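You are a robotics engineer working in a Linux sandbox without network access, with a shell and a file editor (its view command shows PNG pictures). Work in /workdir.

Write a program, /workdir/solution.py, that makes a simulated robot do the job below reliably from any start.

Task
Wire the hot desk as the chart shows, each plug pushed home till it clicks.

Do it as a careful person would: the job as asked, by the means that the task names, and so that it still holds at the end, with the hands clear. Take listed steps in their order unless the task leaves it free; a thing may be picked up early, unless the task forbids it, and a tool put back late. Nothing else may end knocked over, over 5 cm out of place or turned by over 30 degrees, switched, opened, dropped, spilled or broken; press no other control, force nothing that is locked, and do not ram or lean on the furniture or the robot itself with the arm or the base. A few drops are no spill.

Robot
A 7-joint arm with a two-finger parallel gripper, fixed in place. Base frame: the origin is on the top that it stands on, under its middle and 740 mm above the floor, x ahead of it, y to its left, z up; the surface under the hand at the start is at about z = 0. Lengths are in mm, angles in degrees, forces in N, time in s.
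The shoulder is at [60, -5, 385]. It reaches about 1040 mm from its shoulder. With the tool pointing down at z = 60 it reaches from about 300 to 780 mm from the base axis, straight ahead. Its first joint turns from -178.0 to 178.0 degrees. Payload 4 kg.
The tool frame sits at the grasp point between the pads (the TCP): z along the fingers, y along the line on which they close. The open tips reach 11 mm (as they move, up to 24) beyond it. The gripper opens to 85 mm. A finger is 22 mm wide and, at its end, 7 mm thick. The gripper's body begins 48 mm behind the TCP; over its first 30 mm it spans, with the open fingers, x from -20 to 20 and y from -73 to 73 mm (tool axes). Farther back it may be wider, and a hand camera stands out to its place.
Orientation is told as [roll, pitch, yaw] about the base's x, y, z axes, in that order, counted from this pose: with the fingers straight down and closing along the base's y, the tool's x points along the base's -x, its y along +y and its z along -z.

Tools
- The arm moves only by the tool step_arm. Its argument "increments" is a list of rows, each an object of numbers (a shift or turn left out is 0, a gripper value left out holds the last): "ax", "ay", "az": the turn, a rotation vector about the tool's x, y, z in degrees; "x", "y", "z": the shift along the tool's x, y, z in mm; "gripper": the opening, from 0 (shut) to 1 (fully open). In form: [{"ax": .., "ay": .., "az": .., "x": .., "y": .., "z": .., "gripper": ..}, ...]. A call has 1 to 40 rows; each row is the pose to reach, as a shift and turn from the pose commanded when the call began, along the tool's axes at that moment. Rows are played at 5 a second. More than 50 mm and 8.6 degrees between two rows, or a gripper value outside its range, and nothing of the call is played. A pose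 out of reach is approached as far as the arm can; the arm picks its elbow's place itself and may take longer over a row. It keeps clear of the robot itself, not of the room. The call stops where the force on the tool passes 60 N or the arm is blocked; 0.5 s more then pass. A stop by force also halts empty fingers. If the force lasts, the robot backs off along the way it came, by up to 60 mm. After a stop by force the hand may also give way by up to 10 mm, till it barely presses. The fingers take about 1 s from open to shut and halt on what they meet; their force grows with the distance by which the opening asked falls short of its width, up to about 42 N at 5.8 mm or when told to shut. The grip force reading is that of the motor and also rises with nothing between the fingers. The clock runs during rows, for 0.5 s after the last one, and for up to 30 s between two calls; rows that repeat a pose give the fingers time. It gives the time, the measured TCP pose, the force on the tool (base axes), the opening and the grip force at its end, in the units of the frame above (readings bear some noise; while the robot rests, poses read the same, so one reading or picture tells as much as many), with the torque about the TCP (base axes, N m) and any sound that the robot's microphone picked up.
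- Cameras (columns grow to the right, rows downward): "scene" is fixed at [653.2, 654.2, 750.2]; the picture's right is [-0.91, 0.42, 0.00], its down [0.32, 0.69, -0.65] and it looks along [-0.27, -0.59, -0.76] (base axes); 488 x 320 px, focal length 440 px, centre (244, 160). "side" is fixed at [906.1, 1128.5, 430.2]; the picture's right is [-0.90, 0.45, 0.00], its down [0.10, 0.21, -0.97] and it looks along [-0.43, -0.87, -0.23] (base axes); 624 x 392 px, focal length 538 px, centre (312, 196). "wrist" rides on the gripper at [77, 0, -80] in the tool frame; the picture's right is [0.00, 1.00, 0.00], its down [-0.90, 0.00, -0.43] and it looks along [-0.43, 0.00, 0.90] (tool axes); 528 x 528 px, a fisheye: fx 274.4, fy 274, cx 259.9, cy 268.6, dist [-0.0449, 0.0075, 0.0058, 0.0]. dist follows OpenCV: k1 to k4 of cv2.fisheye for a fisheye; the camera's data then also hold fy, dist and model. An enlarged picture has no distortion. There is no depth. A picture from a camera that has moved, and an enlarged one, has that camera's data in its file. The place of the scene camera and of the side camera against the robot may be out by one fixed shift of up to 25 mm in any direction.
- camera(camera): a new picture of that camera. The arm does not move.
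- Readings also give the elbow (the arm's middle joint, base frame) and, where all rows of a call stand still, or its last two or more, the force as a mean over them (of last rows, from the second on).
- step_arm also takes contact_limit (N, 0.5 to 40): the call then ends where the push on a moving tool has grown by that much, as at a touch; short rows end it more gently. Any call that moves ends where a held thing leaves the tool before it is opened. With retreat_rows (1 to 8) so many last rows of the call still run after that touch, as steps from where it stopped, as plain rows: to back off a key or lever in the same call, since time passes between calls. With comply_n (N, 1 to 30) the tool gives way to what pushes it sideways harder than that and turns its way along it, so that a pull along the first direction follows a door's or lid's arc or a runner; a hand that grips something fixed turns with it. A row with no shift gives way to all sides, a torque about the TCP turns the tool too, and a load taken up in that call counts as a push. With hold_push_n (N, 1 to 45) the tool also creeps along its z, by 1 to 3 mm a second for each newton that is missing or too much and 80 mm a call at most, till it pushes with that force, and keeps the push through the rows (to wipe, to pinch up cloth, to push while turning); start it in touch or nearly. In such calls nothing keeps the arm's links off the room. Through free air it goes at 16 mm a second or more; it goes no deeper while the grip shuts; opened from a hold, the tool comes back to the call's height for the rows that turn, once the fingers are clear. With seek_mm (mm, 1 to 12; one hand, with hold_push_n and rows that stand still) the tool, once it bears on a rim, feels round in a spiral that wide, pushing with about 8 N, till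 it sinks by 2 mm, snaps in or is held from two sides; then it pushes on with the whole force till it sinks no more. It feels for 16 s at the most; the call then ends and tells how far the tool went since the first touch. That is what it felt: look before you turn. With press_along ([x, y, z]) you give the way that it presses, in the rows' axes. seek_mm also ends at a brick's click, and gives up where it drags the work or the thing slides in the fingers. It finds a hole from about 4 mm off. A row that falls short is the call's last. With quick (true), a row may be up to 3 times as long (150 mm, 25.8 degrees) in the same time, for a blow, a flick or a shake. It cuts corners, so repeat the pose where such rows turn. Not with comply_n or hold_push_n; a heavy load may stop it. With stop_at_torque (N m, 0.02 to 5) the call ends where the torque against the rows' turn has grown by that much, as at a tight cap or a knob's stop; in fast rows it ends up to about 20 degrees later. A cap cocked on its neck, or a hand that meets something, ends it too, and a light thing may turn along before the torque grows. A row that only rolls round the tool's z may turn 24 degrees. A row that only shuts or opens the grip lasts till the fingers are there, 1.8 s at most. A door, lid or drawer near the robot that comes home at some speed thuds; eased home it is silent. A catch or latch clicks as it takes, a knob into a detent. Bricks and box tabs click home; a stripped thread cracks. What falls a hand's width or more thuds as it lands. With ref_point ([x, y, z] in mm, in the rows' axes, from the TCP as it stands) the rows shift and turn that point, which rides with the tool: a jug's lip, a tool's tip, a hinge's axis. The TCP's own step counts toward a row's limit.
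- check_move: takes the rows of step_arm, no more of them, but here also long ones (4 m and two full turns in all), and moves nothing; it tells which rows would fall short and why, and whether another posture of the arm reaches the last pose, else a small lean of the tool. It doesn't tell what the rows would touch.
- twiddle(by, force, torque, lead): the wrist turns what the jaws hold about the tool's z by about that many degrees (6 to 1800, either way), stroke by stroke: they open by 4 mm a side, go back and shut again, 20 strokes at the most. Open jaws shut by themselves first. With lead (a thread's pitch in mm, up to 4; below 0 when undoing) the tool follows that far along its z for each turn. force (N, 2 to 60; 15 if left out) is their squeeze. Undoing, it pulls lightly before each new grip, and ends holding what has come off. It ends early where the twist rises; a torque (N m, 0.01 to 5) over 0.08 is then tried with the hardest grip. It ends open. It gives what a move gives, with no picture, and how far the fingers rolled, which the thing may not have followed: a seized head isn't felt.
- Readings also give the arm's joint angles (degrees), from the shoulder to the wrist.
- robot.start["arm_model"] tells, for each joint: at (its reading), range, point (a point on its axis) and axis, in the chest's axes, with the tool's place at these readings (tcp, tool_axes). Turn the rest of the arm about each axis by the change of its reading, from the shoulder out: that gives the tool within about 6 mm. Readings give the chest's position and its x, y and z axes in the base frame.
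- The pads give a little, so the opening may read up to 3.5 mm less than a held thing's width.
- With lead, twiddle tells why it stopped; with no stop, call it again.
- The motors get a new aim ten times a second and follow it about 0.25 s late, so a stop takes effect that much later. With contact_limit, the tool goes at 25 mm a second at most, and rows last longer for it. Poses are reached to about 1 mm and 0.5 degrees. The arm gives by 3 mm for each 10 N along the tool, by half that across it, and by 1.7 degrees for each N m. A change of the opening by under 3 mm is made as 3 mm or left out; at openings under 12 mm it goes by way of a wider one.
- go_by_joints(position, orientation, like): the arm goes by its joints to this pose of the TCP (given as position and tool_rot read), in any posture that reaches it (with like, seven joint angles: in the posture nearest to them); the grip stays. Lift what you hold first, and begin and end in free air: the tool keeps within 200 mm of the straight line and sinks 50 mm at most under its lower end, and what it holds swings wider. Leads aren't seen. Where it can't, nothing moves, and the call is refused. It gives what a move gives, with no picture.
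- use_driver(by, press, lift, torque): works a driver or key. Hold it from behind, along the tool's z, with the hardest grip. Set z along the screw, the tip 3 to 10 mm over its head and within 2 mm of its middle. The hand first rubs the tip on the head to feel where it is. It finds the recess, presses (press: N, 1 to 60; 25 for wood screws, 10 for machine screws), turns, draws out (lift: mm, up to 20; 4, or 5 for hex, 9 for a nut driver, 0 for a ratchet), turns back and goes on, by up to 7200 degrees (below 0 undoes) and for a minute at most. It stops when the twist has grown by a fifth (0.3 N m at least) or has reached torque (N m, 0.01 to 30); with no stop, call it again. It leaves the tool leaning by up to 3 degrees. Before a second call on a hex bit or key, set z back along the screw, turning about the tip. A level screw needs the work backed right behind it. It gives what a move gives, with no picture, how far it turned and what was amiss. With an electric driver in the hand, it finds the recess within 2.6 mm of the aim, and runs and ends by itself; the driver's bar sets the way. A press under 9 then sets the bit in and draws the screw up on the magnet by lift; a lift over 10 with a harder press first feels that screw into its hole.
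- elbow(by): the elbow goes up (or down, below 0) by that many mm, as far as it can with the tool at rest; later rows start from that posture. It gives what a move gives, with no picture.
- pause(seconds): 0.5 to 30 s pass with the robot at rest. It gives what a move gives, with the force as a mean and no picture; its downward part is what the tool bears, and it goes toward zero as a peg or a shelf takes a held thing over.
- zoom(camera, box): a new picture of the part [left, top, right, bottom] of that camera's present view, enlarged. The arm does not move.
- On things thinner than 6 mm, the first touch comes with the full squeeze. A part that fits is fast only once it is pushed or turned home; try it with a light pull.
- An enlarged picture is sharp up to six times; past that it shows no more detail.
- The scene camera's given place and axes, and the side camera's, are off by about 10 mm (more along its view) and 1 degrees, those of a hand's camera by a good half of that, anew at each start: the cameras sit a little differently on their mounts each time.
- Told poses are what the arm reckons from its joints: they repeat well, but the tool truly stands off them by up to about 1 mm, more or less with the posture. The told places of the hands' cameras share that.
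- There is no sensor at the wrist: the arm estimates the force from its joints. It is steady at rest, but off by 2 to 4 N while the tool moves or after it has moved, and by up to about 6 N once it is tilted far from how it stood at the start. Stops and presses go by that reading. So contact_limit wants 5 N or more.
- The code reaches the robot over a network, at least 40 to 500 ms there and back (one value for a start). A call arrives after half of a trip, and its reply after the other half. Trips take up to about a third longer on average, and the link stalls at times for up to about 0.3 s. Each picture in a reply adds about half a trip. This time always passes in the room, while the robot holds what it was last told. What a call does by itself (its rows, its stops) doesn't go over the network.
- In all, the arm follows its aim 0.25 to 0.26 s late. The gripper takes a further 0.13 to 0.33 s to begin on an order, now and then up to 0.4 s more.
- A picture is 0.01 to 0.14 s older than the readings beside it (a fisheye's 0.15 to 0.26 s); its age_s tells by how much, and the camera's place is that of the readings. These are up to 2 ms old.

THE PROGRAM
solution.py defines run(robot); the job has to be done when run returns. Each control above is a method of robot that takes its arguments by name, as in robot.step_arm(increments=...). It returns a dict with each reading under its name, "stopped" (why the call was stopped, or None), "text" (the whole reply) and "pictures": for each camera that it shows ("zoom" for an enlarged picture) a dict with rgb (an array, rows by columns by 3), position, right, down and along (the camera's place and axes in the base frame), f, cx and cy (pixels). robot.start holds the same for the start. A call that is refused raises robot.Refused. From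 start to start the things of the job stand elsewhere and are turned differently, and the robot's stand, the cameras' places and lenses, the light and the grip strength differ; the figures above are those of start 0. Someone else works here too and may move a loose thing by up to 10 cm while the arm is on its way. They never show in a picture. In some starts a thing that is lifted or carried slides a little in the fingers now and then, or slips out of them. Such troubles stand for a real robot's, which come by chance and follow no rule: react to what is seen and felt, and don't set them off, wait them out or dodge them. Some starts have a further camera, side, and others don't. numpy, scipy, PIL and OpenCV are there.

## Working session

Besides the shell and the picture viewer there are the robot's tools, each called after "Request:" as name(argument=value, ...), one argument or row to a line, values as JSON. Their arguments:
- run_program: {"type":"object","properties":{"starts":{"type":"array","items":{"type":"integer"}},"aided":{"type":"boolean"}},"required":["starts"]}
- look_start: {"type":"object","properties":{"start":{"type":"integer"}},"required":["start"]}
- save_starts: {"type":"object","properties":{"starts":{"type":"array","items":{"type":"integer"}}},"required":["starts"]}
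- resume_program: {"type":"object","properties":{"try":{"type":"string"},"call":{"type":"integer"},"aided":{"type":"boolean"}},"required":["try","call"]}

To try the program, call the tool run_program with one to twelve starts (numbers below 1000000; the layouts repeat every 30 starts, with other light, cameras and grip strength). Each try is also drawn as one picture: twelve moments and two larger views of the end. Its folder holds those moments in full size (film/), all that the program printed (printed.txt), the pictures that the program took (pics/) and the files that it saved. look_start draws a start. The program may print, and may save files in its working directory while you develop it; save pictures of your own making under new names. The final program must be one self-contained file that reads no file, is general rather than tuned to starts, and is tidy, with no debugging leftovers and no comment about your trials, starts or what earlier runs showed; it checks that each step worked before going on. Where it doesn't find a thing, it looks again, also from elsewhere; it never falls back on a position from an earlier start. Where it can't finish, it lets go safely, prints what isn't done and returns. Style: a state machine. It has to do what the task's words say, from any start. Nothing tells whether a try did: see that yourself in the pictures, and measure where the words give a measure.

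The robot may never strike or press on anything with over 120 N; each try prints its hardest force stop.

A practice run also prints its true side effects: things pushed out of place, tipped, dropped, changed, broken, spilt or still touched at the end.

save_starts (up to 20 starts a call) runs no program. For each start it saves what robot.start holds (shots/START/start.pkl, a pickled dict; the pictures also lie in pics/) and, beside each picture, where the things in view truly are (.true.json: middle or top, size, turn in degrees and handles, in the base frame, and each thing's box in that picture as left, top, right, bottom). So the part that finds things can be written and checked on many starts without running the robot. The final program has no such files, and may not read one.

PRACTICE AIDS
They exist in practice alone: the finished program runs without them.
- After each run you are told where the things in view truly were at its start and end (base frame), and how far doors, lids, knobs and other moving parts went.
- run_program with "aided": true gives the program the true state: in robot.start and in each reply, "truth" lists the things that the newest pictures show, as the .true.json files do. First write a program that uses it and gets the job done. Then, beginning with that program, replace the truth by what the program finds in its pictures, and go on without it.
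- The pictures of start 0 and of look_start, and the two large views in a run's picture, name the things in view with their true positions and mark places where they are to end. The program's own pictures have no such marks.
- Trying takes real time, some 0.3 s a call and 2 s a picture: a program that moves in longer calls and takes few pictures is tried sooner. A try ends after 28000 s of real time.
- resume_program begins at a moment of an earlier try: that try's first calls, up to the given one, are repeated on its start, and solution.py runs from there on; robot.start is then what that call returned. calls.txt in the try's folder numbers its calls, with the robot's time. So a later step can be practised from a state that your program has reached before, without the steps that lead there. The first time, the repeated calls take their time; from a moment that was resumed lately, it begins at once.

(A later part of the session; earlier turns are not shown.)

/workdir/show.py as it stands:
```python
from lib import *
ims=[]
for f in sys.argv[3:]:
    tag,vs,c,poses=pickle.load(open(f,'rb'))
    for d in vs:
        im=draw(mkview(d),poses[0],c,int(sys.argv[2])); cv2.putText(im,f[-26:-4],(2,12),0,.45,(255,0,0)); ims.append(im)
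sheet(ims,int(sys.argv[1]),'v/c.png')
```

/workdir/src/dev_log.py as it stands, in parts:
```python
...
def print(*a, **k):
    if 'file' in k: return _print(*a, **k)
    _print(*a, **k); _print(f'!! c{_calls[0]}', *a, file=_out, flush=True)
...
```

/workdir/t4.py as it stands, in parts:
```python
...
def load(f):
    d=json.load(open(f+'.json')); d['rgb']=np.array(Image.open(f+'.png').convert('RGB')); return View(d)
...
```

View /workdir/runs/020_start5/film.png

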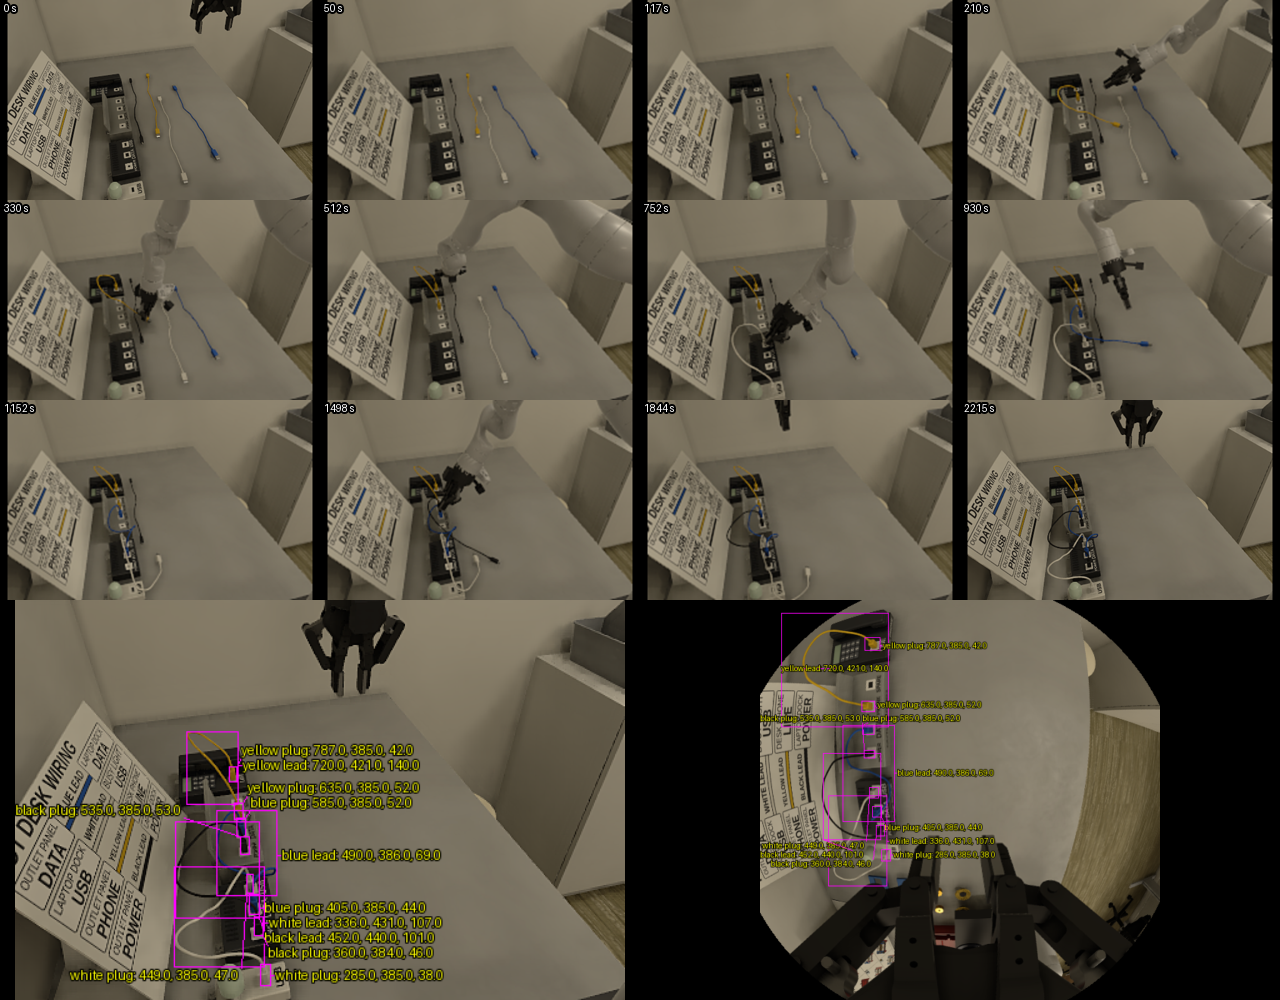

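```bash
cd /workdir && ls runs/020_start5/*.pkl | grep -v '/s[0-9]' | sed 's/.*\///' | tr '\n' ' '
```

```text
d001_inspect.pkl d002_last.pkl d003_hold.pkl d004_hold.pkl d005_inspect.pkl d006_last.pkl d007_hold.pkl d008_hold.pkl d009_inspect.pkl d010_last.pkl d011_hold.pkl d012_inspect.pkl d013_last.pkl d014_hold.pkl d015_hold.pkl d016_inspect.pkl d017_last.pkl d018_inspect.pkl d019_last.pkl d020_hold.pkl d021_hold.pkl d022_inspect.pkl d023_last.pkl d024_hold.pkl d025_hold.pkl d026_inspect.pkl d027_last.pkl d028_hold.pkl d029_hold.pkl d030_inspect.pkl d031_last.pkl d032_hold.pkl d033_hold.pkl d034_seen.pkl d035_seen.pkl d036_seen.pkl d037_seen.pkl d038_seen.pkl d039_seen.pkl d040_inspect.pkl d041_last.pkl d042_inspect.pkl d043_last.pkl d044_inspect.pkl d045_last.pkl d046_inspect.pkl d047_last.pkl d048_hold.pkl d049_inspect.pkl d050_last.pkl d051_hold.pkl d052_hold.pkl d053_inspect.pkl d054_last.pkl d055_hold.pkl d056_hold.pkl d057_inspect.pkl d058_last.pkl d059_hold.pkl d060_inspect.pkl d061_last.pkl d062_inspect.pkl d063_last.pkl d064_inspect.pkl d065_last.pkl d066_hold.pkl d067_hold.pkl d068_seen.pkl d069_seen.pkl d070_seen.pkl d071_seen.pkl d072_seen.pkl d073_seen.pkl d074_seen.pkl d075_seen.pkl d076_inspect.pkl d077_last.pkl d078_hold.pkl d079_hold.pkl d080_seen.pkl d081_seen.pkl d082_seen.pkl d083_seen.pkl d084_seen.pkl d085_seen.pkl d086_seen.pkl d087_seen.pkl 
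```

```bash
cd /workdir && R=runs/020_start5; python3 show.py 4 330 $R/d040* $R/d041* $R/d017* $R/d060* $R/d061* $R/d068* $R/d076* $R/d077* $R/d078* $R/d080*
```

```text
(no output)
```

View /workdir/v/c.png

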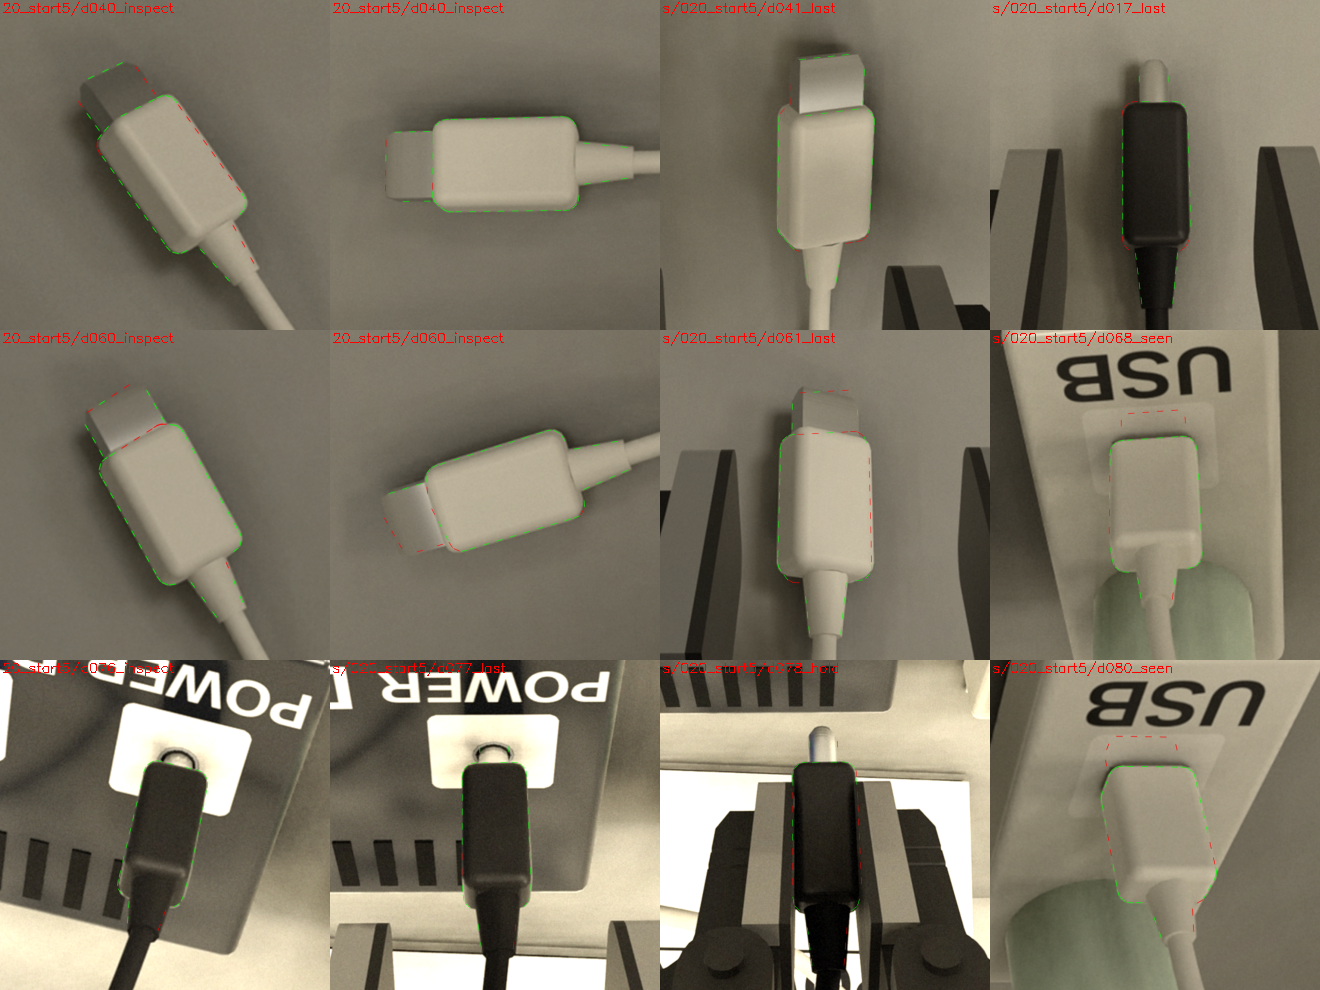

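```bash
cd /workdir && python3 - <<'E'
import json,glob
f=sorted(glob.glob('shots/5/pics/*.true.json') or glob.glob('shots/5/*.true.json'))
print(f)
for t in json.load(open(f[0])) if isinstance(json.load(open(f[0])),list) else json.load(open(f[0])).get('things',[]):
    print({k:v for k,v in t.items() if k!='box'})
E
cat lib.py | head -70; cat t12.py
```

```text
['shots/5/pics/000_scene.true.json', 'shots/5/pics/000_side.true.json', 'shots/5/pics/000_wrist.true.json']
{'name': 'blue lead', 'centre': [560.0, 111.0, 3.0], 'corners': [[380.0, 103.0, 7.0], [740.0, 118.0, 7.0], [740.0, 118.0, 7.0], [380.0, 103.0, 7.0]], 'top_z': 7.0}
{'name': 'blue plug', 'centre': [358.0, 102.0, 7.0], 'size': [15.0, 13.0, 49.0], 'yaw': 92.0, 'tilt': 90, 'foot_top_z': [0.0, 13.0]}
{'name': 'blue plug', 'centre': [762.0, 119.0, 7.0], 'size': [15.0, 13.0, 49.0], 'yaw': -88.0, 'tilt': 90, 'foot_top_z': [0.0, 13.0]}
{'name': 'white lead', 'centre': [501.0, 218.0, 2.0], 'corners': [[681.0, 208.0, 5.0], [681.0, 208.0, 5.0], [321.0, 227.0, 5.0], [321.0, 227.0, 5.0]], 'top_z': 5.0}
{'name': 'white plug', 'centre': [301.0, 228.0, 5.0], 'size': [16.0, 10.0, 45.0], 'yaw': 87.0, 'tilt': 90, 'foot_top_z': [0.0, 10.0]}
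{'name': 'white plug', 'centre': [701.0, 207.0, 5.0], 'size': [16.0, 10.0, 45.0], 'yaw': -93.0, 'tilt': 90, 'foot_top_z': [0.0, 10.0]}
{'name': 'yellow lead', 'centre': [704.0, 242.0, 3.0], 'corners': [[883.0, 222.0, 7.0], [883.0, 222.0, 7.0], [525.0, 261.0, 7.0], [525.0, 261.0, 7.0]], 'top_z': 7.0}
{'name': 'yellow plug', 'centre': [503.0, 263.0, 7.0], 'size': [15.0, 13.0, 49.0], 'yaw': 84.0, 'tilt': 90, 'foot_top_z': [0.0, 13.0]}
{'name': 'yellow plug', 'centre': [905.0, 220.0, 7.0], 'size': [15.0, 13.0, 49.0], 'yaw': -96.0, 'tilt': 90, 'foot_top_z': [0.0, 13.0]}
{'name': 'black lead', 'centre': [683.0, 318.0, 3.0], 'corners': [[863.0, 311.0, 6.0], [863.0, 311.0, 6.0], [503.0, 326.0, 6.0], [503.0, 326.0, 6.0]], 'top_z': 6.0}
{'name': 'black plug', 'centre': [482.0, 326.0, 6.0], 'size': [12.0, 12.0, 46.0], 'yaw': 88.0, 'tilt': 90, 'foot_top_z': [0.0, 12.0]}
import glob,pickle,sys,json,time
src=''.join(open(f).read() for f in sorted(glob.glob('/workdir/src/[a-z]_*.py')))
exec(compile(src,'ALL','exec'))
from PIL import Image
np.set_printoptions(precision=2,suppress=True,linewidth=200)
def mkview(d):
    v=View.__new__(View); v.__dict__.update(d); return v
def draw(view,T,colour,size=None):
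    im=np.clip(view.rgb*(110/np.median(view.rgb)),0,255).astype(np.uint8); im=cv2.resize(im,None,fx=2,fy=2,interpolation=cv2.INTER_CUBIC)
    p,n,r,parts=outline(view,T,kind_of(colour)); m,s=outline_pixels(view,T,p,n,r)
    out,w=find_edges(view,None if T[2,3]>20 and colour in ('white','black') else CONTRAST[colour],m,n,s,parts,0.5)
    for a,b,c,o,ww in zip(m,n,s,out,w):
        t=b[::-1]*[1,-1]*c*0.6
        cv2.line(im,tuple(np.round((2*(a-t)-.5)*16).astype(int)),tuple(np.round((2*(a+t)-.5)*16).astype(int)),(0,255,0) if abs(o)<.3 and ww>.15 else (255,0,0),1,cv2.LINE_AA,4)
    c=2*view.pixels(T[:3,3]+T[:3,0]*2); h=int(min(2*s.mean()*30,520))
    c=np.clip(c,h,im.shape[0]-h).astype(int)
    return cv2.resize(im[c[1]-h:c[1]+h,c[0]-h:c[0]+h],(size or 400,)*2,interpolation=cv2.INTER_AREA)
def sheet(ims,cols,out):
    h=max(i.shape[0] for i in ims); w=max(i.shape[1] for i in ims)
    W=np.zeros((h*((len(ims)+cols-1)//cols),w*cols,3),np.uint8)
    for k,i in enumerate(ims): W[k//cols*h:k//cols*h+i.shape[0],k%cols*w:k%cols*w+i.shape[1]]=i
    Image.fromarray(W).save(out)
def log(*a): print(*a)
def dump(*a): pass
class FakeRobot:
    class Refused(Exception): pass
    def __init__(s,st): s.start=pickle.load(open(f'/workdir/shots/{st}/start.pkl','rb'))
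def mock(st,x,y,b):
    j=Job(FakeRobot(st)); j.row=frame((x,y,0),level(b),UP); j.room.furnish(j.row); j.front=-j.row[:3,1]
    j.sockets={n:place_in(j.row,(p.along,0,p.height)) for n,p in PORTS.items()}
    return j
def why(room,T,opening,desk=False):
    balls=hand_balls(opening); P=place_in(T,balls[:,:3]); out=[]
    for n,(A,m,h) in room.boxes.items():
        b=np.abs((P-m)@A)-h; d=np.linalg.norm(np.maximum(b,0),axis=1)+np.minimum(b.max(axis=1),0)-balls[:,3]
        out.append((round(d.min(),1),n,balls[d.argmin()].round().tolist()))
    return min(out)
def truth_plugs(st):
    T={}
    for f in glob.glob(f'/workdir/shots/{st}/pics/*.true.json'):
        for t in json.load(open(f))['things']:
            if 'plug' in t['name']: T[tuple(t['centre'])]=t
    return [Plug(t['name'].split()[0],frame(t['centre'],level(t['yaw']+90),UP)) for t in T.values()]
from lib import *
# coverage of plans for a second plug anywhere round its anchor
st,x,y,b={'A':(0,707,233.4,225),'B':(21,285,385,0),'C':(12,636.3,162.7,225)}[sys.argv[1]]
j=mock(st,x,y,b); j.maps={c:np.zeros((len(DESK_ACROSS),len(DESK_ALONG)),np.float32) for c in CHART}
colour,anchor=sys.argv[2],sys.argv[3]
j.home={anchor:0}; a=PORTS[anchor].along
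for r in (200,290):
  out=[]
  for az in range(-15,-180,-15):
    c=np.array([a,0,0])+r*level(az); s=''
    for dh in (-30,0,30):
        p=Plug(colour,j.row@pose((c[0],c[1],6.5),turn([0,0,az+dh])))
        if j.room.distance(p.pose[:3,3])<8: s+='#'; continue
        s+='D' if j.make_plan(p,j.goals(p),False) else 'r' if j.make_plan(p,j.desk_goals(p),True) else '.'
    out.append(f'{az}:{s}')
  print(sys.argv[1:],r,' '.join(out),flush=True)
```

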